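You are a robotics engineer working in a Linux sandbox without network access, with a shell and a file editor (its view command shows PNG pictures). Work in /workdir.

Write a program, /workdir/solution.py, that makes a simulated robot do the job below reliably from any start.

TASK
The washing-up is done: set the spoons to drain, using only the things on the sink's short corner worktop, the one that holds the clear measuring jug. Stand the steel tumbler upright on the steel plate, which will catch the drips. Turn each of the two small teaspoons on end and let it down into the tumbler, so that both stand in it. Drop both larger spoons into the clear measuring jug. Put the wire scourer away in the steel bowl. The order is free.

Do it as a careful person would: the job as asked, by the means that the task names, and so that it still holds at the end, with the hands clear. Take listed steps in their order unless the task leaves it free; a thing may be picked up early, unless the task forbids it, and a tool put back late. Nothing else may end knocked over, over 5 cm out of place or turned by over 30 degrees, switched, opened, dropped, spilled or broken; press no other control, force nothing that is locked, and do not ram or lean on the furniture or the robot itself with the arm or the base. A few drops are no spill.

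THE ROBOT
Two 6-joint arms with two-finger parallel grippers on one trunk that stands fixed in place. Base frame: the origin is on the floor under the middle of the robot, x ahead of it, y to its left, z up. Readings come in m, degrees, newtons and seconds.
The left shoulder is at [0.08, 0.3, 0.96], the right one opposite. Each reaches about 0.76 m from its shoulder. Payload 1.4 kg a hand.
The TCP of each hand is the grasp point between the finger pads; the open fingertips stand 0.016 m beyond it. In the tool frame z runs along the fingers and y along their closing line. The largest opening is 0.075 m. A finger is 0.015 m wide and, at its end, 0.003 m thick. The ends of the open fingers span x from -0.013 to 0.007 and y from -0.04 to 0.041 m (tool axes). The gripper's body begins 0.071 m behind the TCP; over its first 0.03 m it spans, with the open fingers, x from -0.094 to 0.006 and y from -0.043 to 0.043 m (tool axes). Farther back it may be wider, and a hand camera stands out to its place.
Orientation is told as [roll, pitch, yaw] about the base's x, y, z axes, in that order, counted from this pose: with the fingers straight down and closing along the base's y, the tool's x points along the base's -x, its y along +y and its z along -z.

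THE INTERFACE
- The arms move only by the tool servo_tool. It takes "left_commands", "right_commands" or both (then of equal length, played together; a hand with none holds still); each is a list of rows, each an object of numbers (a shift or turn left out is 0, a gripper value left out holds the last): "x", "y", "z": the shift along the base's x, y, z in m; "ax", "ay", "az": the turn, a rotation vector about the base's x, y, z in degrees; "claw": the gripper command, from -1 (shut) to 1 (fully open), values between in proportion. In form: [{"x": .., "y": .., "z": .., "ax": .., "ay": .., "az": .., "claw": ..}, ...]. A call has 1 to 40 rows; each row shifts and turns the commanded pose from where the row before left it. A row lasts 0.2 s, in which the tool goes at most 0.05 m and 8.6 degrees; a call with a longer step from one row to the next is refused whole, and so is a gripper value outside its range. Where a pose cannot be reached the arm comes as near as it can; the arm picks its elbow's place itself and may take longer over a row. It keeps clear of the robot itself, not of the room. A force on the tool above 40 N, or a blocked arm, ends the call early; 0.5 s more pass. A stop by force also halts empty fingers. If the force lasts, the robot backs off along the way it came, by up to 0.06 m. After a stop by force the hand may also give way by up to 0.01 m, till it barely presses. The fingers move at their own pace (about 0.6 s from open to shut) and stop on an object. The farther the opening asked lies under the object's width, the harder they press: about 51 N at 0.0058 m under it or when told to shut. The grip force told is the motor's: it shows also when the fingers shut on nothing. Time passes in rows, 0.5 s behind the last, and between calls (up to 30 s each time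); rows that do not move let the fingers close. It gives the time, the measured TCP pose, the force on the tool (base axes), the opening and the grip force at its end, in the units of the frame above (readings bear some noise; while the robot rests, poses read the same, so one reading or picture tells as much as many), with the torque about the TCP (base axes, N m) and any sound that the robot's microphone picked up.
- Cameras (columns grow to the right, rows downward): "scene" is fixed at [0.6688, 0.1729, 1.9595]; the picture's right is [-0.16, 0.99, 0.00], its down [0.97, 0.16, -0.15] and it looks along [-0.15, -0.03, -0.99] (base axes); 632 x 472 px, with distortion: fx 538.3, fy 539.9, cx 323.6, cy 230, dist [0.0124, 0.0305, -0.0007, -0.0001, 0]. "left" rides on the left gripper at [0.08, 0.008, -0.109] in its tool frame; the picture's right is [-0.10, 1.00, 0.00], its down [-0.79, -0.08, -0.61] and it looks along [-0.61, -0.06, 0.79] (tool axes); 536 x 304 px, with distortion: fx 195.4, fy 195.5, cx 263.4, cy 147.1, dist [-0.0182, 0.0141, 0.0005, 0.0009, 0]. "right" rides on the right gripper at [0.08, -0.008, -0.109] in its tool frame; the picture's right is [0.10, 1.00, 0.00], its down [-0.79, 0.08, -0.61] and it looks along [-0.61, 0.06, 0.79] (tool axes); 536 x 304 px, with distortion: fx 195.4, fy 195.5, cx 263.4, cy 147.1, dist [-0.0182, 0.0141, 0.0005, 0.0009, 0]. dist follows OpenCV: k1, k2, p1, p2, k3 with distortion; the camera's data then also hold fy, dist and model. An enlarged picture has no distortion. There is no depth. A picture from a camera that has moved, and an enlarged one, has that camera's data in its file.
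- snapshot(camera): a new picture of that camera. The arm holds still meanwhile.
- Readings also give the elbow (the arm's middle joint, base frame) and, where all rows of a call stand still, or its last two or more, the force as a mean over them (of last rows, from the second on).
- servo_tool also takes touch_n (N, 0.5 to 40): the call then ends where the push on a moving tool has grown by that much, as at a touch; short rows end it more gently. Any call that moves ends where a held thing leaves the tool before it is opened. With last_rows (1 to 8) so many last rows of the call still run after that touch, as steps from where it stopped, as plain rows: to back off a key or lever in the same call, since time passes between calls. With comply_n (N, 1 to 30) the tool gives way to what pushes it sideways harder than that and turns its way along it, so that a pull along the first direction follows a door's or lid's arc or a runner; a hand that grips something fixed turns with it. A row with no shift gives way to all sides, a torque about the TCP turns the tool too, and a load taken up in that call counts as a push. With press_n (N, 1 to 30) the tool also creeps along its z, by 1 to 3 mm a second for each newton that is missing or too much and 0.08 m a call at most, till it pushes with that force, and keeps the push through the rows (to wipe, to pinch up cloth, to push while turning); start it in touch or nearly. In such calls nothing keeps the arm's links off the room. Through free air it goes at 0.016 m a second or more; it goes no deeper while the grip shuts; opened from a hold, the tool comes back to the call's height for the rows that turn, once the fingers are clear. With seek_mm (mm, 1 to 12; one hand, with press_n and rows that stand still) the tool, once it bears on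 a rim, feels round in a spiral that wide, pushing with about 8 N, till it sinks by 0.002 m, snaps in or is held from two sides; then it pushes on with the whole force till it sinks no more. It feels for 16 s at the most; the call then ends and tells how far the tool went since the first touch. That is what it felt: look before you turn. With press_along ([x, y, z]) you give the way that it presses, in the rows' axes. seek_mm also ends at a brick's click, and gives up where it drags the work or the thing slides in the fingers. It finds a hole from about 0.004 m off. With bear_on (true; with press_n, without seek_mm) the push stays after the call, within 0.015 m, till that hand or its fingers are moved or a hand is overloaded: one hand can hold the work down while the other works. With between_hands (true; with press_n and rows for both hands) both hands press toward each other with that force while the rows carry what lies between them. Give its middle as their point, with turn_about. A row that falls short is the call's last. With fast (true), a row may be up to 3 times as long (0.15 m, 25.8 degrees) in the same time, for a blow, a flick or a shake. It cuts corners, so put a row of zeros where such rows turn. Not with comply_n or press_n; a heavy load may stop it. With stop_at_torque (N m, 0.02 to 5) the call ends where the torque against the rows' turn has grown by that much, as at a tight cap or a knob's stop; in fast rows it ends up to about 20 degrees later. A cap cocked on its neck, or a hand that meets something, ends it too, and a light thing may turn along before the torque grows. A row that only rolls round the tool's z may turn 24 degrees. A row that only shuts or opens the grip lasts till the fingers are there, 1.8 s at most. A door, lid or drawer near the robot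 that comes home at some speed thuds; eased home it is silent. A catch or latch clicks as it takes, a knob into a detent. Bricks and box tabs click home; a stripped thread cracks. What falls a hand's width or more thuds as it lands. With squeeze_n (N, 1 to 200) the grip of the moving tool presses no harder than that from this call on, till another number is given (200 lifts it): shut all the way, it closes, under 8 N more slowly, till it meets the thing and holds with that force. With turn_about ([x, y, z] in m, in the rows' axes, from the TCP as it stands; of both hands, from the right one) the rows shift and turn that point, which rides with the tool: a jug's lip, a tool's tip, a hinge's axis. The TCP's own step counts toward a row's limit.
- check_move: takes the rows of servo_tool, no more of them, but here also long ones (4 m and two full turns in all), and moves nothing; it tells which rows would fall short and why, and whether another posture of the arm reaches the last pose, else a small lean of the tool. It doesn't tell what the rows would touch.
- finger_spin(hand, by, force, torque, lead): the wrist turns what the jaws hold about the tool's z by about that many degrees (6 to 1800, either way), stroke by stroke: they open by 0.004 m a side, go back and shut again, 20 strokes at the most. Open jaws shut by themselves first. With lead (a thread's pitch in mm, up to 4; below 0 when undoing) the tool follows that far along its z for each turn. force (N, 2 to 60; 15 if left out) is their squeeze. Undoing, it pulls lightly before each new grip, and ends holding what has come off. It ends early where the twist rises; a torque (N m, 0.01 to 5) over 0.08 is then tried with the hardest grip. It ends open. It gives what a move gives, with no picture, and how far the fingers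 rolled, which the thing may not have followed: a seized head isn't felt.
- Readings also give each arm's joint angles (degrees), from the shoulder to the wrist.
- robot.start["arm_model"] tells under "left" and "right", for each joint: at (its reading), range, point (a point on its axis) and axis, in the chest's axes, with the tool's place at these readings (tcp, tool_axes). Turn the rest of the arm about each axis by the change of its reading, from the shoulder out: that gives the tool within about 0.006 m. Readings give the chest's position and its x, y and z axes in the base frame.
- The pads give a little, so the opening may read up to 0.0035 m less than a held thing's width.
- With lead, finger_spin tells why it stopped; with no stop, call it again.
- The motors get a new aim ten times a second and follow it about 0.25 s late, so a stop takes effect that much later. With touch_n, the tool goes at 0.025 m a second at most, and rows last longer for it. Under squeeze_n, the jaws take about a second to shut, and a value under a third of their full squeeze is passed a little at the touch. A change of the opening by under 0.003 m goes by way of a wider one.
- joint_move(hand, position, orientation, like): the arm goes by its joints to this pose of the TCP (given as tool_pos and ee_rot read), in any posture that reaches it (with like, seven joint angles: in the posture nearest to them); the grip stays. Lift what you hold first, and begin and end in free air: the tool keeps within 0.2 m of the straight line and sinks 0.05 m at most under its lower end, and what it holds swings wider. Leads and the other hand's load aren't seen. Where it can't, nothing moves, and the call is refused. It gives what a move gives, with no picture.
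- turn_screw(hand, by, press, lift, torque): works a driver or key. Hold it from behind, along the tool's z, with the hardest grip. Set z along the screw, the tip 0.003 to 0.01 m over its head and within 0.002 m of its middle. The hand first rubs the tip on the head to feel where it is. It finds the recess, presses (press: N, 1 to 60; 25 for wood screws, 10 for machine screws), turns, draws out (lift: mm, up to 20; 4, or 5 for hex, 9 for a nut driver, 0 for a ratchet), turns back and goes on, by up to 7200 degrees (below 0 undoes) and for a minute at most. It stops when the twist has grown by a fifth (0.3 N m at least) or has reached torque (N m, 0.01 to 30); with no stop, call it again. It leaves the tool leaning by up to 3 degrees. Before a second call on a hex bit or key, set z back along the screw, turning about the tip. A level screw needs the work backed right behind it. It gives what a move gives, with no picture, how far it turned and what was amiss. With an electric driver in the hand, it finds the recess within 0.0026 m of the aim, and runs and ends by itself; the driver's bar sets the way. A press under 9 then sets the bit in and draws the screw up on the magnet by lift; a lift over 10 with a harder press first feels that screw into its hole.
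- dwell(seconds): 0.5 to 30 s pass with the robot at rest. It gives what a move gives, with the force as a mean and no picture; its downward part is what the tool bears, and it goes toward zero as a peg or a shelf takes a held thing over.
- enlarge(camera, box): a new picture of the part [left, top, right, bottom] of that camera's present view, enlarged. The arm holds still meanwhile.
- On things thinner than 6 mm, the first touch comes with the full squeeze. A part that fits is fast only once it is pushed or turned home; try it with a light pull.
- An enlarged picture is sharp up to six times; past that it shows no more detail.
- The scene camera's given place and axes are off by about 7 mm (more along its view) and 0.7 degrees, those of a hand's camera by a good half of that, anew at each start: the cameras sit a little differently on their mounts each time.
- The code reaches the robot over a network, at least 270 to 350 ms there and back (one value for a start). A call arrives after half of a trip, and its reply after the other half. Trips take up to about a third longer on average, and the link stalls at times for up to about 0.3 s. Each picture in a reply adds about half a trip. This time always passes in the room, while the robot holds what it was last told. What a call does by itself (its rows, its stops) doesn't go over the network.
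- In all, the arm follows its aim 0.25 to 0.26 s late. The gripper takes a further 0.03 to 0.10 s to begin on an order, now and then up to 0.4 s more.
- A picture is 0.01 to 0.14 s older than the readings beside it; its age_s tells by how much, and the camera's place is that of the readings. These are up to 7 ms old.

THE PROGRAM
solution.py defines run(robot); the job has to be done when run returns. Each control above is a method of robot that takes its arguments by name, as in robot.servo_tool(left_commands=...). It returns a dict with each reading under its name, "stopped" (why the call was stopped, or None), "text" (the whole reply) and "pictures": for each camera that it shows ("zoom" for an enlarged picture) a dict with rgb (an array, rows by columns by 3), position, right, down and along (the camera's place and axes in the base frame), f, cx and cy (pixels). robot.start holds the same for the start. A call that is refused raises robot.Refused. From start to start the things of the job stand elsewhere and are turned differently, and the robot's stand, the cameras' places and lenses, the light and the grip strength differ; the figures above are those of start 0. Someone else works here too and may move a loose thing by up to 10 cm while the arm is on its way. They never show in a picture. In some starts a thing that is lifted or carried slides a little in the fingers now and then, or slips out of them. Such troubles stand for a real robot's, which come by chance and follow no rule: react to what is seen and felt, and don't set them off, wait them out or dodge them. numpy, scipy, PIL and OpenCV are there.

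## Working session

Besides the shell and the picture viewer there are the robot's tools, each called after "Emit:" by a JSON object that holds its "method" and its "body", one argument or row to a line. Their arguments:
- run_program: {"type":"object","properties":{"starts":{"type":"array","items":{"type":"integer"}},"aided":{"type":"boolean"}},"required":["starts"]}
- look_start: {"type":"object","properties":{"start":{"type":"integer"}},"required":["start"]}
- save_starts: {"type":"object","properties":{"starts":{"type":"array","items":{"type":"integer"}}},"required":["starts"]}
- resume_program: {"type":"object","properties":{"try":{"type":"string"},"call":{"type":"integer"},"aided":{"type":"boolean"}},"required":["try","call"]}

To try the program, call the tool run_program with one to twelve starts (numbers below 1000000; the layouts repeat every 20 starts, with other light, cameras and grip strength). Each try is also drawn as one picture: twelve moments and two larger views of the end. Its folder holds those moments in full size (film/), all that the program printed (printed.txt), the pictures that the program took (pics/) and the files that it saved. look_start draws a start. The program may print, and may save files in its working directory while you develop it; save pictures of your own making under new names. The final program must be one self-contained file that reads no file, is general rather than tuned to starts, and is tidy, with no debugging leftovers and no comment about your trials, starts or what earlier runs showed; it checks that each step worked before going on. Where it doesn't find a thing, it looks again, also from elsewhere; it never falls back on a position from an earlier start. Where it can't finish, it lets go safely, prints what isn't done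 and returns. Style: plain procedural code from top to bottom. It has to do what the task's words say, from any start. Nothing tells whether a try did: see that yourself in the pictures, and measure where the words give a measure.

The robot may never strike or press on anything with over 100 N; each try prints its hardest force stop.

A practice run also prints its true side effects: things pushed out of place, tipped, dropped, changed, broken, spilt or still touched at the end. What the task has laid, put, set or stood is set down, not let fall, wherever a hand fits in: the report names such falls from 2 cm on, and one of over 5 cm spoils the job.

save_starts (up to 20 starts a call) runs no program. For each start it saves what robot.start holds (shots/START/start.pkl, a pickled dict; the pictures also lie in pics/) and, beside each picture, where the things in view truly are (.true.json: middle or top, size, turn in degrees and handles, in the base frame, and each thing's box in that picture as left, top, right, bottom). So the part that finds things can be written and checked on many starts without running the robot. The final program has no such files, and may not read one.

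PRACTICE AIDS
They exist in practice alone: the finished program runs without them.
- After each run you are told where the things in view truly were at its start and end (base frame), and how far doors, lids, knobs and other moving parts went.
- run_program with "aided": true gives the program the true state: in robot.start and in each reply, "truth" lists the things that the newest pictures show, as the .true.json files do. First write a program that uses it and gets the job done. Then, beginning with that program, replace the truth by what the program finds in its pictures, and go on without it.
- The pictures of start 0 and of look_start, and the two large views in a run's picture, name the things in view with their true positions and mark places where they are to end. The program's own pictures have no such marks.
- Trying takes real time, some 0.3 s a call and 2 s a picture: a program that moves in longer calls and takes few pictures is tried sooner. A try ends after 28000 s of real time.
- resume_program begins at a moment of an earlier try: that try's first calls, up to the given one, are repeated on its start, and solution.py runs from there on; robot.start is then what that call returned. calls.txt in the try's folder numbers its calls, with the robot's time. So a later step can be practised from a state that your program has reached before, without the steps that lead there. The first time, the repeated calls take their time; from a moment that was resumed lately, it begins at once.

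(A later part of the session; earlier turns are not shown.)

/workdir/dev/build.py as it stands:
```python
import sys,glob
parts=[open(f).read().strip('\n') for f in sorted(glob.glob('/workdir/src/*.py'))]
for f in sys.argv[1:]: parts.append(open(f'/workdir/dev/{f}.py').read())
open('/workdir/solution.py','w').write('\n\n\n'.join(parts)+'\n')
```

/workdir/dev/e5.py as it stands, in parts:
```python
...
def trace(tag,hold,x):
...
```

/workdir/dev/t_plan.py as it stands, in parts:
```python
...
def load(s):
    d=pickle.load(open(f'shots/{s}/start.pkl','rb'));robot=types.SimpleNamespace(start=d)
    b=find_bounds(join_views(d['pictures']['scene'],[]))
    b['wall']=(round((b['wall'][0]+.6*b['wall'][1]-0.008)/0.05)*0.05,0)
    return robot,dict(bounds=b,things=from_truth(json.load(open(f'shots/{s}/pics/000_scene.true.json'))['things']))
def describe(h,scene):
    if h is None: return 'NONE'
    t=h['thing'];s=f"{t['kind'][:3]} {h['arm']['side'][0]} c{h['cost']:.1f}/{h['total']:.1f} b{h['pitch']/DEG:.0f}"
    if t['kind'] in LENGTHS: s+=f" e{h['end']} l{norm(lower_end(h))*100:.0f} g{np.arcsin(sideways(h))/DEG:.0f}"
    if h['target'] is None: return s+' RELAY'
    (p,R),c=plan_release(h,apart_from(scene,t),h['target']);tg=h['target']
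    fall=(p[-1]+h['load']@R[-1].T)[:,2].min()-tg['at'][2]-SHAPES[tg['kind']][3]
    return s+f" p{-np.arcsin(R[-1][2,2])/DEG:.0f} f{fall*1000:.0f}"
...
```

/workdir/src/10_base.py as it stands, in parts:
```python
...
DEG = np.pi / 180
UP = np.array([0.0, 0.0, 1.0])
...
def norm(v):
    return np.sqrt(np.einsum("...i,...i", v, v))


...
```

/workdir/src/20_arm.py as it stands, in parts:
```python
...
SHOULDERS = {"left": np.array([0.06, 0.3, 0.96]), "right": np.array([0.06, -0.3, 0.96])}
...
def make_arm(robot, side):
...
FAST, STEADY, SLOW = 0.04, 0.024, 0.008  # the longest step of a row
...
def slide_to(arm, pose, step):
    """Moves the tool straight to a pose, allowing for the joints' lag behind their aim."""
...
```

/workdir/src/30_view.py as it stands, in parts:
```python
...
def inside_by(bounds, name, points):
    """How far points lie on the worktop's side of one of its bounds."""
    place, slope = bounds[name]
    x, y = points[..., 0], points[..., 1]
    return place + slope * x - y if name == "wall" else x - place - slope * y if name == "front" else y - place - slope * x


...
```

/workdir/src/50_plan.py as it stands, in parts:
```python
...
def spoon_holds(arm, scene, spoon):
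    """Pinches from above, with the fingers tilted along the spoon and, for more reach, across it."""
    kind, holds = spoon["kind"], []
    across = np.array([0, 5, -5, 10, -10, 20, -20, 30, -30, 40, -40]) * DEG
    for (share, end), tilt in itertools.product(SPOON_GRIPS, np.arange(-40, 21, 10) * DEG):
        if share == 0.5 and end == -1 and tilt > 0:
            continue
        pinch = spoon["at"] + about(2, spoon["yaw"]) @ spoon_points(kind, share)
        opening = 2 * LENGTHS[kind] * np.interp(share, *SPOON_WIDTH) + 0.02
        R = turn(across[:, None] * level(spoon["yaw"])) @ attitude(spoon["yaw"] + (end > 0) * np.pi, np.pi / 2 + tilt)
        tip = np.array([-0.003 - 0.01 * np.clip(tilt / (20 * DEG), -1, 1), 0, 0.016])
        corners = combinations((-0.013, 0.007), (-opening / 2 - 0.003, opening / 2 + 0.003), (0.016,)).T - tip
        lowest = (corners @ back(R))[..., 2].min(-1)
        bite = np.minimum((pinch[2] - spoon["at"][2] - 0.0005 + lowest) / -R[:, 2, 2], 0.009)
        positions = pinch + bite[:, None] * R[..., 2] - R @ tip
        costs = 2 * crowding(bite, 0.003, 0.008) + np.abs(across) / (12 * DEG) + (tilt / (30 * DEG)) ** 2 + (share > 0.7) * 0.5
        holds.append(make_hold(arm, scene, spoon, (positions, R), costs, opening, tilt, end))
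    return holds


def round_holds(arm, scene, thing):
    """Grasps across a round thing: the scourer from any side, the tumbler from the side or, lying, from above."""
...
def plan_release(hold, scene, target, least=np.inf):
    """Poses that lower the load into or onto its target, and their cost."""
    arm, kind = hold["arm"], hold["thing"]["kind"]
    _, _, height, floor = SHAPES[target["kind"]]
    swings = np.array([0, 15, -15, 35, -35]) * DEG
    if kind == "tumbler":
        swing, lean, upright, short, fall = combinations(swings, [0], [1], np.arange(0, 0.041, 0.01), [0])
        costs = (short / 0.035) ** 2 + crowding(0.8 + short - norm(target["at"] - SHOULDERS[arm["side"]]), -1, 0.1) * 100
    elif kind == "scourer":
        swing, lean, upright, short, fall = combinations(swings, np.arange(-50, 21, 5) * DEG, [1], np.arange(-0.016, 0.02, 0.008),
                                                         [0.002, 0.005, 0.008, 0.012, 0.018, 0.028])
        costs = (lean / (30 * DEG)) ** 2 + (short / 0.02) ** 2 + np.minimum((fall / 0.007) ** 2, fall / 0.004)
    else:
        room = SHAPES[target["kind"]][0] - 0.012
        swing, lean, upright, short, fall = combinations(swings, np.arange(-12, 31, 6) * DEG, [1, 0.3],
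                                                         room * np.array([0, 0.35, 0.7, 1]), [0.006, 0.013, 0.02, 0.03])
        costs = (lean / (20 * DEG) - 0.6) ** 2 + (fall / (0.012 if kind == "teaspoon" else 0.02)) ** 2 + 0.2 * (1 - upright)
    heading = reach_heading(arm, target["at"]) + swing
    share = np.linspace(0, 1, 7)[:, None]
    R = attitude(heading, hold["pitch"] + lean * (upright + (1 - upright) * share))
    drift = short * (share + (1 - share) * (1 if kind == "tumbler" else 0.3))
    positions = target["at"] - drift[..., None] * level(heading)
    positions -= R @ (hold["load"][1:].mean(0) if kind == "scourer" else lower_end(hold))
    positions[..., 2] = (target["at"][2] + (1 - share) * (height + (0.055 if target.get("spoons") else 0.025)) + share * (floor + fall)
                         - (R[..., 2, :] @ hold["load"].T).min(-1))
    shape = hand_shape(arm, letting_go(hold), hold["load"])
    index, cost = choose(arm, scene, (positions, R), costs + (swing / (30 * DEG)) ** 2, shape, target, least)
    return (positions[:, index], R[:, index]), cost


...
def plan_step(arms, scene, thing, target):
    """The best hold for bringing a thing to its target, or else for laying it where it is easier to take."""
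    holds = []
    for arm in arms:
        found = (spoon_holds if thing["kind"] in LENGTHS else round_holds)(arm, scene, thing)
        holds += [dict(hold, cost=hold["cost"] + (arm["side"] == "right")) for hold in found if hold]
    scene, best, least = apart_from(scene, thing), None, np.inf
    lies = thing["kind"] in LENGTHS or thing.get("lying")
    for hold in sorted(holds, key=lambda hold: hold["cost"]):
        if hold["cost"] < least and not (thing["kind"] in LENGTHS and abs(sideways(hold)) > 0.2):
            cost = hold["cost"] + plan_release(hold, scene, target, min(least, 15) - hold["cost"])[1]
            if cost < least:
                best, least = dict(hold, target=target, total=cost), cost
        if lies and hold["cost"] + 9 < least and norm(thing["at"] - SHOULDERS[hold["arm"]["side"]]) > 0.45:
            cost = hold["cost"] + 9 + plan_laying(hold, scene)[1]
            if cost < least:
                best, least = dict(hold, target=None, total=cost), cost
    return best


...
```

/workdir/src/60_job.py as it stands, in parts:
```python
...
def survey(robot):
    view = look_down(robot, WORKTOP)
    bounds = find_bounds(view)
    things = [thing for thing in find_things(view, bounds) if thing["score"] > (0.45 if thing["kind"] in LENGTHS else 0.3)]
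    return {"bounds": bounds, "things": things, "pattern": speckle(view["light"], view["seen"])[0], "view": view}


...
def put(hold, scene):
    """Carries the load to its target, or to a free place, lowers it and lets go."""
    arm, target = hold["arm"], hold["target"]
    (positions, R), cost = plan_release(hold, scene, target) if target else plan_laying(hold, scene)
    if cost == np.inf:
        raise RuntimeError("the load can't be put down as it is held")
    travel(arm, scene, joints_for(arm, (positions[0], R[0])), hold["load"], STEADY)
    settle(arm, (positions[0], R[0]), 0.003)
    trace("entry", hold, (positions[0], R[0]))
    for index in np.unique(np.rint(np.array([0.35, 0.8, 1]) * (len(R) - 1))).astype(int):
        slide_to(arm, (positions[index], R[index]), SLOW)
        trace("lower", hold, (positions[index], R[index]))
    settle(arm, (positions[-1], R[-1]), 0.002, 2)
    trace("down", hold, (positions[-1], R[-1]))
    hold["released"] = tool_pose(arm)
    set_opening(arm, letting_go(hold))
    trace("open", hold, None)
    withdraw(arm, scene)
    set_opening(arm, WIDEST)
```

```bash
cd /workdir && cat > dev/t_tp.py <<'EOF'
exec(open('dev/t_plan.py').read().split("if __name__")[0])
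for s in range(20):
    robot,scene=load(s);arms=[make_arm(robot,'left')];t0=time.time()
    for a in arms: a['errors'][3]=2*DEG
    get=lambda k:[t for t in scene['things'] if t['kind']==k]
    t=get('tumbler')[0];tg=get('plate')[0];h=plan_step(arms,scene,t,tg)
    hs=[x for x in round_holds(arms[0],scene,t) if x]
    print(s,describe(h,scene),t['at'][:2],'r',round(norm((t['at']-SHOULDERS['left'])[:2]),3),'wall',round(inside_by(scene['bounds'],'wall',t['at']),3),'plate r',round(norm((tg['at']-SHOULDERS['left'])[:2]),3),[(round(x['pitch']/DEG),round(x['cost'],1)) for x in hs][::3])
EOF
python3 dev/t_tp.py;  python3 dev/t_plan.py 15 16 17 18 19
```

```text
0 tum l c0.0/0.0 b25 p25 f0 [0.545 0.384] r 0.492 wall 0.116 plate r 0.681 [(20, np.float64(0.7)), (25, np.float64(0.0)), (30, np.float64(0.0)), (35, np.float64(0.0)), (40, np.float64(0.0)), (45, np.float64(0.0))]
1 tum l c1.0/1.0 b30 p30 f0 [0.459 0.498] r 0.445 wall 0.052 plate r 0.69 [(20, np.float64(5.0)), (30, np.float64(1.7)), (35, np.float64(1.0)), (40, np.float64(2.3)), (45, np.float64(4.9))]
2 tum l c0.0/0.0 b30 p30 f0 [0.431 0.386] r 0.381 wall 0.114 plate r 0.592 [(20, np.float64(0.9)), (25, np.float64(0.0)), (30, np.float64(0.0)), (35, np.float64(0.0)), (40, np.float64(0.0)), (45, np.float64(0.0))]
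3 tum l c1.5/2.4 b20 p20 f0 [0.415 0.553] r 0.436 wall 0.047 plate r 0.749 [(20, np.float64(1.5)), (30, np.float64(1.1)), (35, np.float64(1.1)), (40, np.float64(2.5))]
4 tum l c1.1/1.4 b25 p25 f0 [0.447 0.447] r 0.414 wall 0.053 plate r 0.723 [(20, np.float64(1.3)), (25, np.float64(1.1)), (30, np.float64(1.1)), (35, np.float64(1.2)), (40, np.float64(2.4)), (45, np.float64(4.4))]
5 tum l c0.0/0.0 b25 p25 f0 [0.419 0.483] r 0.403 wall 0.067 plate r 0.56 [(20, np.float64(1.0)), (25, np.float64(0.0)), (30, np.float64(0.1)), (35, np.float64(0.1)), (40, np.float64(0.2)), (45, np.float64(1.3))]
6 tum l c3.7/4.0 b25 p25 f0 [0.508 0.461] r 0.476 wall 0.039 plate r 0.729 [(20, np.float64(5.7)), (25, np.float64(3.7)), (30, np.float64(3.1)), (35, np.float64(3.1)), (40, np.float64(6.6))]
7 tum l c0.0/0.0 b35 p35 f0 [0.346 0.47 ] r 0.333 wall 0.08 plate r 0.58 [(20, np.float64(1.5)), (25, np.float64(0.4)), (30, np.float64(0.0)), (35, np.float64(0.0)), (40, np.float64(0.0)), (45, np.float64(0.0))]
8 tum l c1.2/1.8 b20 p20 f0 [0.363 0.417] r 0.325 wall 0.083 plate r 0.748 [(20, np.float64(1.2)), (25, np.float64(0.5)), (30, np.float64(0.1)), (35, np.float64(0.0)), (40, np.float64(0.0)), (45, np.float64(0.0))]
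9 tum l c0.0/0.4 b25 p25 f0 [0.543 0.43 ] r 0.5 wall 0.12 plate r 0.726 [(20, np.float64(0.7)), (25, np.float64(0.0)), (30, np.float64(0.0)), (35, np.float64(0.0)), (40, np.float64(0.0)), (45, np.float64(0.0))]
10 tum l c0.0/0.0 b35 p35 f0 [0.383 0.415] r 0.343 wall 0.085 plate r 0.669 [(20, np.float64(1.4)), (30, np.float64(0.3)), (35, np.float64(0.0)), (40, np.float64(0.0)), (45, np.float64(0.0))]
11 tum l c0.0/0.0 b25 p25 f0 [0.506 0.458] r 0.473 wall 0.092 plate r 0.684 [(20, np.float64(0.6)), (25, np.float64(0.0)), (30, np.float64(0.0)), (35, np.float64(0.0)), (40, np.float64(0.0)), (45, np.float64(0.0))]
12 tum l c0.0/0.0 b25 p25 f0 [0.493 0.417] r 0.449 wall 0.133 plate r 0.634 [(20, np.float64(1.1)), (30, np.float64(0.1)), (35, np.float64(0.0)), (40, np.float64(0.0)), (45, np.float64(0.0))]
13 tum l c0.0/0.0 b25 p25 f0 [0.478 0.547] r 0.486 wall 0.103 plate r 0.645 [(20, np.float64(0.7)), (25, np.float64(0.0)), (30, np.float64(0.0)), (35, np.float64(0.0)), (40, np.float64(0.0)), (45, np.float64(0.0))]
14 NONE [0.396 0.511] r 0.397 wall -0.011 plate r 0.738 []
15 tum l c0.1/0.1 b30 p30 f0 [0.405 0.538] r 0.419 wall 0.062 plate r 0.697 [(20, np.float64(1.4)), (30, np.float64(0.6)), (35, np.float64(0.2)), (40, np.float64(0.6)), (45, np.float64(1.6))]
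16 tum l c1.1/1.1 b30 p30 f0 [0.472 0.446] r 0.437 wall 0.054 plate r 0.614 [(20, np.float64(2.3)), (25, np.float64(1.2)), (30, np.float64(1.1)), (35, np.float64(1.1)), (40, np.float64(2.4)), (45, np.float64(4.0))]
17 tum l c0.2/0.6 b25 p25 f0 [0.505 0.391] r 0.454 wall 0.109 plate r 0.728 [(20, np.float64(1.3)), (25, np.float64(0.2)), (30, np.float64(0.0)), (35, np.float64(0.0)), (40, np.float64(0.0)), (45, np.float64(0.0))]
18 tum l c0.1/0.1 b25 p25 f0 [0.491 0.43 ] r 0.45 wall 0.07 plate r 0.667 [(20, np.float64(0.6)), (25, np.float64(0.1)), (30, np.float64(0.1)), (35, np.float64(0.2)), (40, np.float64(0.2)), (45, np.float64(0.7))]
19 tum l c2.2/2.2 b25 p25 f0 [0.502 0.507] r 0.488 wall 0.043 plate r 0.681 [(20, np.float64(2.8)), (25, np.float64(2.2)), (30, np.float64(2.2)), (35, np.float64(2.3)), (40, np.float64(5.1))]
15 sco l c0.0/0.9 b60 p65 f2 | tum l c0.1/0.1 b30 p30 f0 s11 | spo l c4.2/6.5 b-30 e-1 l16 g-10 p-6 f13 | spo l c0.5/0.6 b0 e-1 l16 g0 p12 f6 | tea l c0.5/0.8 b0 e-1 l12 g0 p12 f6 | tea l c0.5/0.8 b0 e-1 l12 g0 p12 f6 16s
16 sco r c1.0/6.1 b60 p35 f8 | tum l c1.1/1.1 b30 p30 f0 s4 | spo l c0.6/0.7 b-10 e-1 l16 g0 p2 f6 | spo l c0.9/1.0 b-20 e-1 l16 g0 p-8 f6 | tea l c0.5/0.8 b0 e-1 l12 g0 p12 f6 | tea l c0.6/1.0 b-10 e-1 l12 g0 p8 f6 17s
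17 sco r c1.0/3.4 b70 p50 f5 | tum l c0.2/0.6 b25 p25 f0 s20 | spo l c0.8/1.3 b-10 e-1 l16 g0 p-10 f6 | spo l c0.6/3.3 b-20 e1 l14 g0 p-8 f30 | tea l c0.9/12.8 b-20 e1 l7 g5 p10 f30 | tea l c0.7/2.7 b-10 e1 l9 g0 p8 f13 19s
18 sco r c1.0/3.2 b70 p50 f5 | tum l c0.1/0.1 b25 p25 f0 s4 | spo l c0.9/1.4 b-20 e-1 l16 g0 p-20 f6 | spo l c0.9/1.8 b-20 e-1 l16 g0 p-26 f6 | tea l c1.7/2.3 b0 e1 l10 g0 p12 f6 | tea l c0.6/1.0 b-10 e-1 l12 g0 p8 f6 13s
19 sco l c0.1/7.9 b40 p25 f28 | tum l c2.2/2.2 b25 p25 f0 s4 | spo l c4.1/4.5 b-20 e-1 l16 g-10 p-8 f6 | spo l c1.2/4.0 b-10 e1 l12 g5 p14 f30 | tea l c0.7/2.7 b-10 e1 l9 g0 p8 f13 | tea l c0.6/1.0 b-10 e-1 l12 g0 p8 f6 21s
```

```bash
cd /workdir && python3 - <<'EOF'
def sub(f,a,b):
    s=open(f).read(); assert s.count(a)==1,(f,a,s.count(a)); open(f,'w').write(s.replace(a,b))
p='src/50_plan.py'
sub(p,"np.minimum((fall / 0.007) ** 2, fall / 0.004)","(fall / 0.007) ** 2")
sub(p,"min(least, 15)","min(least, 30)")
sub(p,"np.arange(-0.016, 0.02, 0.008),\n                                                         [0.002, 0.005, 0.008, 0.012, 0.018, 0.028])","np.arange(-0.016, 0.03, 0.008),\n                                                         [0.002, 0.005, 0.008, 0.011, 0.015, 0.02, 0.028])")
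sub(p,"swings, np.arange(-50, 21, 5) * DEG, [1]","swings, np.arange(-40, 21, 4) * DEG, [1]")
sub(p,'''        bite = np.minimum((pinch[2] - spoon["at"][2] - 0.0005 + lowest) / -R[:, 2, 2], 0.009)''',
'''        bite = np.minimum((pinch[2] - spoon["at"][2] - 0.0005 + lowest) / -R[:, 2, 2], 0.02 if scene["upset"] else 0.009)''')
s=open('dev/t_plan.py').read()
s=s.replace("dict(bounds=b,things","dict(bounds=b,upset=False,things").replace("b['wall'][1]-0.008)/0.05)","b['wall'][1]+(0.02 if s==14 else -0.008))/0.05)")
open('dev/t_plan.py','w').write(s)
EOF
python3 dev/t_sco.py
```

```text
0 sco r c1.0/5.7 b60 p36 f8 hc 36 short 16 r 0.676 3.1s
1 sco l c0.0/1.7 b60 p56 f5 hc 29 short 8 r 0.591 1.7s
2 sco l c0.1/2.1 b40 p52 f5 hc 31 short 8 r 0.61 2.5s
3 sco l c0.0/1.7 b60 p56 f5 hc 29 short 8 r 0.591 1.6s
4 sco r c1.0/5.7 b60 p36 f8 hc 36 short 16 r 0.679 2.8s
5 sco l c0.0/5.0 b60 p36 f8 hc 36 short 16 r 0.681 2.9s
6 sco r c1.0/6.9 b60 p32 f11 hc 39 short 16 r 0.694 2.7s
7 sco l c0.0/3.1 b60 p44 f5 hc 32 short 16 r 0.643 2.2s
8 sco r c1.0/9.1 b60 p28 f15 hc 44 short 8 r 0.713 3.2s
9 sco l c0.0/7.9 b50 p30 f11 hc 38 short 0 r 0.708 3.1s
10 sco r c1.0/3.9 b70 p46 f5 hc 33 short 16 r 0.632 2.5s
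11 sco l c0.0/6.6 b50 p30 f11 hc 39 short 16 r 0.703 2.9s
12 sco l c0.0/1.0 b50 p62 f2 hc 28 short 8 r 0.555 1.1s
13 sco l c0.0/0.8 b60 p68 f2 hc 27 short 8 r 0.528 0.9s
14 sco l c0.0/3.1 b60 p44 f5 hc 32 short 16 r 0.64 2.3s
15 sco l c0.0/0.8 b70 p66 f2 hc 26 short 8 r 0.539 0.7s
16 sco r c1.0/5.4 b50 p38 f8 hc 34 short 16 r 0.669 2.2s
17 sco r c1.0/3.4 b70 p50 f5 hc 33 short 8 r 0.621 2.4s
18 sco r c1.1/3.1 b40 p52 f5 hc 31 short 8 r 0.611 2.6s
19 sco l c0.0/8.1 b60 p28 f11 hc 40 short 8 r 0.713 2.3s
```

```bash
cd /workdir && sed -i 's/"view": view}/"view": view, "upset": False}/' src/60_job.py && python3 - <<'EOF'
def sub(f,a,b):
    s=open(f).read(); assert s.count(a)==1,(f,a,s.count(a)); open(f,'w').write(s.replace(a,b))
sub('src/60_job.py','''    for index in np.unique(np.rint(np.array([0.35, 0.8, 1]) * (len(R) - 1))).astype(int):
        slide_to(arm, (positions[index], R[index]), SLOW)
        trace("lower", hold, (positions[index], R[index]))
''','''    for pose in list(zip(positions, R))[2:-1:2] + [(positions[-1] + 0.012 * UP, R[-1]), (positions[-1], R[-1])]:
        slide_to(arm, pose, SLOW)
        trace("lower", hold, pose)
''')
EOF
python3 dev/build.py wrap e5 && python3 -c "import solution"
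```

```text
(no output)
```

Emit:
{"method": "run_program", "body": {
  "starts": [9,10,11,12,13,14,15,16,17,18,19],
  "aided": true
}}

```text
start 9: the program ran to its end; ended at 341 s after 186 calls; force stops 0; side effects: none; picture: runs/010_start9/film.png
truly, at the start (base frame, m): steel tumbler middle [0.543, 0.43, 0.866], turned -169.0 degrees; steel dinner plate middle [0.773, 0.435, 0.83], turned 134.0 degrees; teaspoon middle [0.5, 0.36, 0.827], turned 0.0 degrees; teaspoon middle [0.527, 0.295, 0.827], turned -165.0 degrees; spoon middle [0.528, 0.23, 0.829], turned 0.0 degrees; measuring jug middle [0.749, 0.207, 0.892], turned 177.0 degrees; spoon middle [0.484, 0.148, 0.829], turned -12.0 degrees; steel scourer middle [0.431, -0.034, 0.837], turned 152.0 degrees; used steel bowl middle [0.705, 0.007, 0.845], turned 83.0 degrees; sink unit cupboard door middle [0.424, 0.268, 0.47], turned to 0.0 degrees (shut 0.0, open 94.0)
truly, at the end (base frame, m): steel tumbler middle [0.763, 0.431, 0.87], turned -173.0 degrees; steel dinner plate middle [0.773, 0.435, 0.83], turned 134.0 degrees; teaspoon middle [0.784, 0.434, 0.893], turned 5.0 degrees; tumbler top [0.763, 0.431, 0.828], turned -173.0 degrees; teaspoon middle [0.776, 0.431, 0.893], turned -169.0 degrees; spoon middle [0.593, 0.174, 0.829], turned -7.0 degrees; measuring jug middle [0.749, 0.207, 0.892], turned 178.0 degrees; spoon middle [0.774, 0.211, 0.902], turned -13.0 degrees; steel scourer middle [0.72, -0.002, 0.846], turned 170.0 degrees; used steel bowl middle [0.705, 0.007, 0.845], turned 83.0 degrees
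truly, parts that move: sink unit cupboard door turns from 0 (shut) to 94 (open) degrees: 0 at the start, 0 to 0 on the way, 0 at the end; tap spout turns from 0 (shut) to 60 (open) degrees: 0 at the start, 0 to 0 on the way, 0 at the end

start 10: the program ran to its end; ended at 393 s after 196 calls; force stops 0; side effects: none; picture: runs/010_start10/film.png
truly, at the start (base frame, m): steel tumbler middle [0.383, 0.415, 0.866], turned 131.0 degrees; steel dinner plate middle [0.723, 0.389, 0.83], turned 66.0 degrees; teaspoon middle [0.498, 0.314, 0.827], turned 179.0 degrees; tumbler top [0.383, 0.415, 0.824], turned 131.0 degrees; teaspoon middle [0.45, 0.23, 0.827], turned 0.0 degrees; spoon middle [0.453, 0.152, 0.829], turned -7.0 degrees; measuring jug middle [0.773, 0.137, 0.892], turned -94.0 degrees; spoon middle [0.423, 0.039, 0.829], turned -178.0 degrees; steel scourer middle [0.367, -0.081, 0.837], turned 149.0 degrees; used steel bowl middle [0.654, -0.085, 0.845], turned -173.0 degrees; sink unit cupboard door middle [0.374, 0.218, 0.47], turned to 0.0 degrees (shut 0.0, open 94.0)
truly, at the end (base frame, m): steel tumbler middle [0.725, 0.387, 0.87], turned 119.0 degrees; steel dinner plate middle [0.723, 0.389, 0.83], turned 66.0 degrees; teaspoon middle [0.454, 0.252, 0.827], turned -167.0 degrees; tumbler top [0.725, 0.387, 0.828], turned 119.0 degrees; teaspoon middle [0.734, 0.387, 0.89], turned 6.0 degrees; spoon middle [0.782, 0.147, 0.907], turned -10.0 degrees; measuring jug middle [0.773, 0.137, 0.892], turned -94.0 degrees; spoon middle [0.781, 0.164, 0.904], turned -176.0 degrees; steel scourer middle [0.663, -0.082, 0.841], turned 133.0 degrees; used steel bowl middle [0.654, -0.085, 0.845], turned -173.0 degrees
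truly, parts that move: sink unit cupboard door turns from 0 (shut) to 94 (open) degrees: 0 at the start, 0 to 0 on the way, 0 at the end; tap spout turns from 0 (shut) to 60 (open) degrees: 0 at the start, 0 to 0 on the way, 0 at the end; tap lever turns from 0 (shut) to 40 (open) degrees: 0 at the start, 0 to 0 on the way, 0 at the end

start 11: the program ran to its end; ended at 397 s after 191 calls; force stops 0; side effects: none; picture: runs/010_start11/film.png
truly, at the start (base frame, m): steel tumbler middle [0.506, 0.458, 0.866], turned -57.0 degrees; steel dinner plate middle [0.735, 0.412, 0.83], turned 20.0 degrees; teaspoon middle [0.45, 0.36, 0.827], turned 0.0 degrees; tumbler top [0.506, 0.458, 0.824], turned -57.0 degrees; teaspoon middle [0.469, 0.297, 0.827], turned 11.0 degrees; spoon middle [0.458, 0.196, 0.829], turned 159.0 degrees; measuring jug middle [0.699, 0.19, 0.892], turned 5.0 degrees; spoon middle [0.4, 0.076, 0.829], turned -179.0 degrees; steel scourer middle [0.477, -0.043, 0.837], turned -47.0 degrees; used steel bowl middle [0.696, 0.0, 0.845], turned -41.0 degrees; sink unit cupboard door middle [0.374, 0.268, 0.47], turned to 0.0 degrees (shut 0.0, open 94.0)
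truly, at the end (base frame, m): steel tumbler middle [0.736, 0.412, 0.87], turned -67.0 degrees; steel dinner plate middle [0.735, 0.412, 0.83], turned 20.0 degrees; teaspoon middle [0.742, 0.412, 0.891], turned 7.0 degrees; tumbler top [0.736, 0.412, 0.828], turned -67.0 degrees; teaspoon middle [0.756, 0.413, 0.894], turned 10.0 degrees; spoon middle [0.707, 0.182, 0.91], turned 168.0 degrees; measuring jug middle [0.699, 0.19, 0.892], turned 5.0 degrees; spoon middle [0.7, 0.183, 0.908], turned 170.0 degrees; steel scourer middle [0.7, 0.005, 0.841], turned -57.0 degrees; used steel bowl middle [0.695, 0.0, 0.845], turned -41.0 degrees
truly, parts that move: sink unit cupboard door turns from 0 (shut) to 94 (open) degrees: 0 at the start, 0 to 0 on the way, 0 at the end; tap spout turns from 0 (shut) to 60 (open) degrees: 0 at the start, 0 to 0 on the way, 0 at the end

start 12: the program ran to its end; ended at 353 s after 168 calls; force stops 0; side effects: none; picture: runs/010_start12/film.png
truly, at the start (base frame, m): steel tumbler middle [0.493, 0.417, 0.866], turned -177.0 degrees; steel dinner plate middle [0.682, 0.424, 0.83], turned -82.0 degrees; teaspoon middle [0.425, 0.34, 0.827], turned -172.0 degrees; teaspoon middle [0.4, 0.28, 0.827], turned 0.0 degrees; spoon middle [0.428, 0.23, 0.829], turned 0.0 degrees; measuring jug middle [0.773, 0.178, 0.892], turned -160.0 degrees; spoon middle [0.375, 0.092, 0.829], turned 138.0 degrees; steel scourer middle [0.432, -0.035, 0.837], turned -90.0 degrees; used steel bowl middle [0.586, 0.122, 0.845], turned -92.0 degrees; plug middle [0.819, -0.207, 0.836], turned -90.0 degrees
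truly, at the end (base frame, m): steel tumbler middle [0.687, 0.423, 0.87], turned 178.0 degrees; steel dinner plate middle [0.682, 0.424, 0.83], turned -82.0 degrees; teaspoon middle [0.706, 0.418, 0.894], turned -178.0 degrees; teaspoon middle [0.711, 0.425, 0.894], turned 14.0 degrees; spoon middle [0.791, 0.18, 0.904], turned -10.0 degrees; measuring jug middle [0.773, 0.178, 0.892], turned -160.0 degrees; spoon middle [0.704, 0.409, 0.914], turned 161.0 degrees; steel scourer middle [0.594, 0.117, 0.841], turned -68.0 degrees; used steel bowl middle [0.586, 0.122, 0.845], turned -92.0 degrees

start 13: the program ran to its end; ended at 341 s after 176 calls; force stops 0; side effects: none; picture: runs/010_start13/film.png
truly, at the start (base frame, m): steel tumbler middle [0.478, 0.547, 0.866], turned -46.0 degrees; steel dinner plate middle [0.657, 0.544, 0.83], turned 88.0 degrees; teaspoon middle [0.325, 0.565, 0.827], turned -163.0 degrees; tumbler top [0.478, 0.547, 0.824], turned -46.0 degrees; teaspoon middle [0.376, 0.376, 0.827], turned -13.0 degrees; spoon middle [0.501, 0.296, 0.829], turned 170.0 degrees; measuring jug middle [0.781, 0.28, 0.892], turned -34.0 degrees; spoon middle [0.361, 0.164, 0.829], turned 165.0 degrees; steel scourer middle [0.418, 0.04, 0.837], turned -94.0 degrees; used steel bowl middle [0.566, 0.15, 0.845], turned -63.0 degrees; tap spout middle [0.747, -0.26, 1.092], turned to 0.0 degrees (shut 0.0, open 60.0)
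truly, at the end (base frame, m): steel tumbler middle [0.656, 0.542, 0.87], turned -53.0 degrees; steel dinner plate middle [0.657, 0.544, 0.83], turned 88.0 degrees; teaspoon middle [0.325, 0.565, 0.827], turned -163.0 degrees; tumbler top [0.656, 0.542, 0.828], turned -53.0 degrees; teaspoon middle [0.672, 0.551, 0.895], turned 21.0 degrees; spoon middle [0.793, 0.285, 0.91], turned 178.0 degrees; measuring jug middle [0.781, 0.28, 0.892], turned -34.0 degrees; spoon middle [0.788, 0.286, 0.909], turned 179.0 degrees; steel scourer middle [0.565, 0.149, 0.841], turned -77.0 degrees; used steel bowl middle [0.566, 0.15, 0.845], turned -63.0 degrees
truly, parts that move: tap spout turns from 0 (shut) to 60 (open) degrees: 0 at the start, 0 to 0 on the way, 0 at the end

start 14: the program ran to its end; ended at 344 s after 166 calls; force stops 0; side effects: none; picture: runs/010_start14/film.png
truly, at the start (base frame, m): steel tumbler middle [0.396, 0.511, 0.866], turned 48.0 degrees; steel dinner plate middle [0.786, 0.432, 0.83], turned 69.0 degrees; teaspoon middle [0.357, 0.382, 0.827], turned -157.0 degrees; tumbler top [0.396, 0.511, 0.824], turned 48.0 degrees; teaspoon middle [0.376, 0.301, 0.827], turned 5.0 degrees; spoon middle [0.428, 0.23, 0.829], turned 0.0 degrees; measuring jug middle [0.693, 0.161, 0.892], turned 2.0 degrees; spoon middle [0.406, 0.157, 0.829], turned -178.0 degrees; steel scourer middle [0.446, 0.047, 0.837], turned -166.0 degrees; used steel bowl middle [0.621, -0.008, 0.845], turned -17.0 degrees; tap spout middle [0.747, -0.36, 1.092], turned to 0.0 degrees (shut 0.0, open 60.0); sink unit cupboard door middle [0.324, 0.268, 0.47], turned to 0.0 degrees (shut 0.0, open 94.0); plug middle [0.819, -0.273, 0.836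], turned -90.0 degrees
truly, at the end (base frame, m): steel tumbler middle [0.748, 0.426, 0.87], turned -32.0 degrees; steel dinner plate middle [0.786, 0.432, 0.83], turned 69.0 degrees; teaspoon middle [0.765, 0.427, 0.892], turned -177.0 degrees; teaspoon middle [0.756, 0.421, 0.89], turned -9.0 degrees; spoon middle [0.68, 0.16, 0.906], turned -15.0 degrees; measuring jug middle [0.693, 0.161, 0.892], turned 2.0 degrees; spoon middle [0.702, 0.154, 0.91], turned 164.0 degrees; steel scourer middle [0.537, 0.069, 0.837], turned -169.0 degrees; used steel bowl middle [0.621, -0.008, 0.845], turned -17.0 degrees
truly, parts that move: tap spout turns from 0 (shut) to 60 (open) degrees: 0 at the start, 0 to 0 on the way, 0 at the end; sink unit cupboard door turns from 0 (shut) to 94 (open) degrees: 0 at the start, 0 to 0 on the way, 0 at the end

start 15: the program ran to its end; ended at 362 s after 174 calls; force stops 0; side effects: none; picture: runs/010_start15/film.png
truly, at the start (base frame, m): steel tumbler middle [0.405, 0.538, 0.866], turned 126.0 degrees; steel dinner plate middle [0.734, 0.476, 0.83], turned 100.0 degrees; teaspoon middle [0.259, 0.475, 0.827], turned -61.0 degrees; tumbler top [0.405, 0.538, 0.824], turned 126.0 degrees; teaspoon middle [0.35, 0.33, 0.827], turned 0.0 degrees; spoon middle [0.378, 0.28, 0.829], turned 0.0 degrees; measuring jug middle [0.58, 0.251, 0.892], turned -171.0 degrees; spoon middle [0.32, 0.162, 0.829], turned 12.0 degrees; steel scourer middle [0.335, 0.032, 0.837], turned 27.0 degrees; used steel bowl middle [0.549, 0.074, 0.845], turned -115.0 degrees; tap spout middle [0.697, -0.31, 1.092], turned to 0.0 degrees (shut 0.0, open 60.0); tap lever middle [0.775, -0.37, 0.892], turned to 0.0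 degrees (shut 0.0, open 40.0); plug middle [0.769, -0.165, 0.836], turned -90.0 degrees
truly, at the end (base frame, m): steel tumbler middle [0.732, 0.475, 0.87], turned 106.0 degrees; steel dinner plate middle [0.734, 0.476, 0.83], turned 101.0 degrees; teaspoon middle [0.739, 0.475, 0.891], turned 14.0 degrees; tumbler top [0.732, 0.475, 0.828], turned 106.0 degrees; teaspoon middle [0.75, 0.482, 0.895], turned 3.0 degrees; spoon middle [0.598, 0.25, 0.906], turned -15.0 degrees; measuring jug middle [0.58, 0.25, 0.892], turned -170.0 degrees; spoon middle [0.603, 0.257, 0.902], turned 7.0 degrees; steel scourer middle [0.548, 0.074, 0.841], turned 48.0 degrees; used steel bowl middle [0.549, 0.074, 0.845], turned -116.0 degrees
truly, parts that move: tap spout turns from 0 (shut) to 60 (open) degrees: 0 at the start, 0 to 0 on the way, 0 at the end; tap lever turns from 0 (shut) to 40 (open) degrees: 0 at the start, 0 to 0 on the way, 0 at the end

start 16: the program ran to its end; ended at 397 s after 188 calls; force stops 0; side effects: none; picture: runs/010_start16/film.png
truly, at the start (base frame, m): steel tumbler middle [0.472, 0.446, 0.866], turned 0.0 degrees; steel dinner plate middle [0.669, 0.375, 0.83], turned -95.0 degrees; teaspoon middle [0.39, 0.352, 0.827], turned -85.0 degrees; tumbler top [0.472, 0.446, 0.824], turned 0.0 degrees; teaspoon middle [0.45, 0.23, 0.827], turned 0.0 degrees; spoon middle [0.466, 0.159, 0.829], turned -13.0 degrees; measuring jug middle [0.706, 0.107, 0.892], turned -147.0 degrees; spoon middle [0.434, 0.063, 0.829], turned -3.0 degrees; steel scourer middle [0.517, -0.036, 0.837], turned 72.0 degrees; used steel bowl middle [0.692, -0.081, 0.845], turned 171.0 degrees; sink unit cupboard door middle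 [0.374, 0.218, 0.47], turned to 0.0 degrees (shut 0.0, open 94.0)
truly, at the end (base frame, m): steel tumbler middle [0.669, 0.378, 0.87], turned -53.0 degrees; steel dinner plate middle [0.669, 0.375, 0.83], turned -95.0 degrees; teaspoon middle [0.685, 0.381, 0.892], turned 3.0 degrees; teaspoon middle [0.675, 0.377, 0.892], turned 6.0 degrees; spoon middle [0.743, 0.105, 0.915], turned -20.0 degrees; measuring jug middle [0.706, 0.107, 0.892], turned -147.0 degrees; spoon middle [0.716, 0.114, 0.908], turned -19.0 degrees; steel scourer middle [0.709, -0.072, 0.848], turned 63.0 degrees; used steel bowl middle [0.692, -0.081, 0.845], turned 171.0 degrees
truly, parts that move: sink unit cupboard door turns from 0 (shut) to 94 (open) degrees: 0 at the start, 0 to 0 on the way, 0 at the end; tap spout turns from 0 (shut) to 60 (open) degrees: 0 at the start, 0 to 0 on the way, 0 at the end; tap lever turns from 0 (shut) to 40 (open) degrees: 0 at the start, 0 to 0 on the way, 0 at the end

start 17: the program ran to its end; ended at 397 s after 194 calls; force stops 0; side effects: none; picture: runs/010_start17/film.png
truly, at the start (base frame, m): steel tumbler middle [0.505, 0.391, 0.866], turned -177.0 degrees; steel dinner plate middle [0.784, 0.38, 0.83], turned 151.0 degrees; teaspoon middle [0.4, 0.416, 0.827], turned -118.0 degrees; tumbler top [0.505, 0.391, 0.824], turned -177.0 degrees; teaspoon middle [0.472, 0.248, 0.827], turned -177.0 degrees; spoon middle [0.478, 0.18, 0.829], turned 0.0 degrees; measuring jug middle [0.768, 0.123, 0.892], turned -178.0 degrees; spoon middle [0.416, 0.096, 0.829], turned -169.0 degrees; steel scourer middle [0.491, -0.053, 0.837], turned 117.0 degrees; used steel bowl middle [0.634, -0.062, 0.845],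 turned -6.0 degrees; sink unit cupboard door middle [0.374, 0.218, 0.47], turned to 0.0 degrees (shut 0.0, open 94.0)
truly, at the end (base frame, m): steel tumbler middle [0.757, 0.377, 0.87], turned 158.0 degrees; steel dinner plate middle [0.784, 0.38, 0.83], turned 151.0 degrees; teaspoon middle [0.767, 0.38, 0.89], turned -171.0 degrees; tumbler top [0.757, 0.377, 0.828], turned 158.0 degrees; teaspoon middle [0.772, 0.379, 0.891], turned -175.0 degrees; spoon middle [0.79, 0.124, 0.905], turned -36.0 degrees; measuring jug middle [0.768, 0.122, 0.892], turned -178.0 degrees; spoon middle [0.783, 0.122, 0.908], turned 168.0 degrees; steel scourer middle [0.643, -0.057, 0.841], turned 113.0 degrees; used steel bowl middle [0.634, -0.062, 0.845], turned -6.0 degrees
truly, parts that move: sink unit cupboard door turns from 0 (shut) to 94 (open) degrees: 0 at the start, 0 to 0 on the way, 0 at the end; tap spout turns from 0 (shut) to 60 (open) degrees: 0 at the start, 0 to 0 on the way, 0 at the end

start 18: the program ran to its end; ended at 47 s after 18 calls; force stops 0; side effects: none; picture: runs/010_start18/film.png
truly, at the start (base frame, m): steel tumbler middle [0.491, 0.43, 0.866], turned -171.0 degrees; steel dinner plate middle [0.721, 0.387, 0.83], turned -145.0 degrees; teaspoon middle [0.462, 0.314, 0.827], turned -159.0 degrees; tumbler top [0.491, 0.43, 0.824], turned -171.0 degrees; teaspoon middle [0.45, 0.23, 0.827], turned 0.0 degrees; spoon middle [0.478, 0.18, 0.829], turned 0.0 degrees; measuring jug middle [0.805, 0.123, 0.892], turned -111.0 degrees; spoon middle [0.42, 0.004, 0.829], turned 1.0 degrees; steel scourer middle [0.445, -0.088, 0.837], turned 56.0 degrees; used steel bowl middle [0.617, -0.05, 0.845], turned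 -116.0 degrees; sink unit cupboard door middle [0.374, 0.218, 0.47], turned to 0.0 degrees (shut 0.0, open 94.0)
truly, at the end (base frame, m): steel tumbler middle [0.491, 0.43, 0.866], turned -171.0 degrees; steel dinner plate middle [0.721, 0.387, 0.83], turned -145.0 degrees; teaspoon middle [0.462, 0.314, 0.827], turned -159.0 degrees; tumbler top [0.491, 0.43, 0.824], turned -171.0 degrees; teaspoon middle [0.45, 0.23, 0.827], turned 0.0 degrees; spoon middle [0.478, 0.18, 0.829], turned 0.0 degrees; measuring jug middle [0.805, 0.123, 0.892], turned -111.0 degrees; spoon middle [0.42, 0.004, 0.829], turned 1.0 degrees; steel scourer middle [0.445, -0.088, 0.837], turned 56.0 degrees; used steel bowl middle [0.617, -0.05, 0.845], turned -116.0 degrees
truly, parts that move: sink unit cupboard door turns from 0 (shut) to 94 (open) degrees: 0 at the start, 0 to 0 on the way, 0 at the end
", line 860, in travel
    follow(arm, best, step)
    ~~~~~~^^^^^^^^^^^^^^^^^
  File "solution.py", line 249, in follow
    servo(arm, [dict(zip(("x", "y", "z", "ax", "ay", "az"), row)) for row in np.c_[shifts, turns / DEG].tolist()])
    ~~~~~^^^^^^^^^^^^^^^^^^^^^^^^^^^^^^^^^^^^^^^^^^^^^^^^^^^^^^^^^^^^^^^^^^^^^^^^^^^^^^^^^^^^^^^^^^^^^^^^^^^^^^^^^
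  File "solution.py", line 231, in servo
    raise RuntimeError(f"the {arm['side']} arm stopped: {reply['stopped']}")
RuntimeError: the left arm stopped: stopped in row 11 (left hand): the arm was blocked; the commanded pose is now the measured one

start 19: the program ran to its end; ended at 346 s after 170 calls; force stops 0; side effects: steel scourer was let fall 2 cm into its place; picture: runs/010_start19/film.png
truly, at the start (base frame, m): steel tumbler middle [0.502, 0.507, 0.866], turned 87.0 degrees; steel dinner plate middle [0.737, 0.373, 0.83], turned 87.0 degrees; teaspoon middle [0.485, 0.405, 0.827], turned 166.0 degrees; tumbler top [0.502, 0.507, 0.824], turned 87.0 degrees; teaspoon middle [0.435, 0.286, 0.827], turned 6.0 degrees; spoon middle [0.478, 0.23, 0.829], turned 0.0 degrees; measuring jug middle [0.705, 0.19, 0.892], turned 0.0 degrees; spoon middle [0.487, 0.151, 0.829], turned 175.0 degrees; steel scourer middle [0.51, 0.049, 0.837], turned -99.0 degrees; used steel bowl middle [0.718, 0.025, 0.845], turned 61.0 degrees; sink unit cupboard door middle [0.374, 0.268, 0.47], turned to 0.0 degrees (shut 0.0, open 94.0)
truly, at the end (base frame, m): steel tumbler middle [0.748, 0.372, 0.87], turned 15.0 degrees; steel dinner plate middle [0.737, 0.373, 0.83], turned 87.0 degrees; teaspoon middle [0.759, 0.378, 0.891], turned -174.0 degrees; tumbler top [0.748, 0.372, 0.828], turned 15.0 degrees; teaspoon middle [0.769, 0.377, 0.894], turned 3.0 degrees; spoon middle [0.694, 0.19, 0.905], turned -16.0 degrees; measuring jug middle [0.704, 0.19, 0.892], turned 0.0 degrees; spoon middle [0.476, 0.161, 0.829], turned 176.0 degrees; steel scourer middle [0.719, 0.021, 0.841], turned -93.0 degrees; used steel bowl middle [0.718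, 0.025, 0.845], turned 61.0 degrees
truly, parts that move: sink unit cupboard door turns from 0 (shut) to 94 (open) degrees: 0 at the start, 0 to 0 on the way, 0 at the end; tap spout turns from 0 (shut) to 60 (open) degrees: 0 at the start, 0 to 0 on the way, 0 at the end
```

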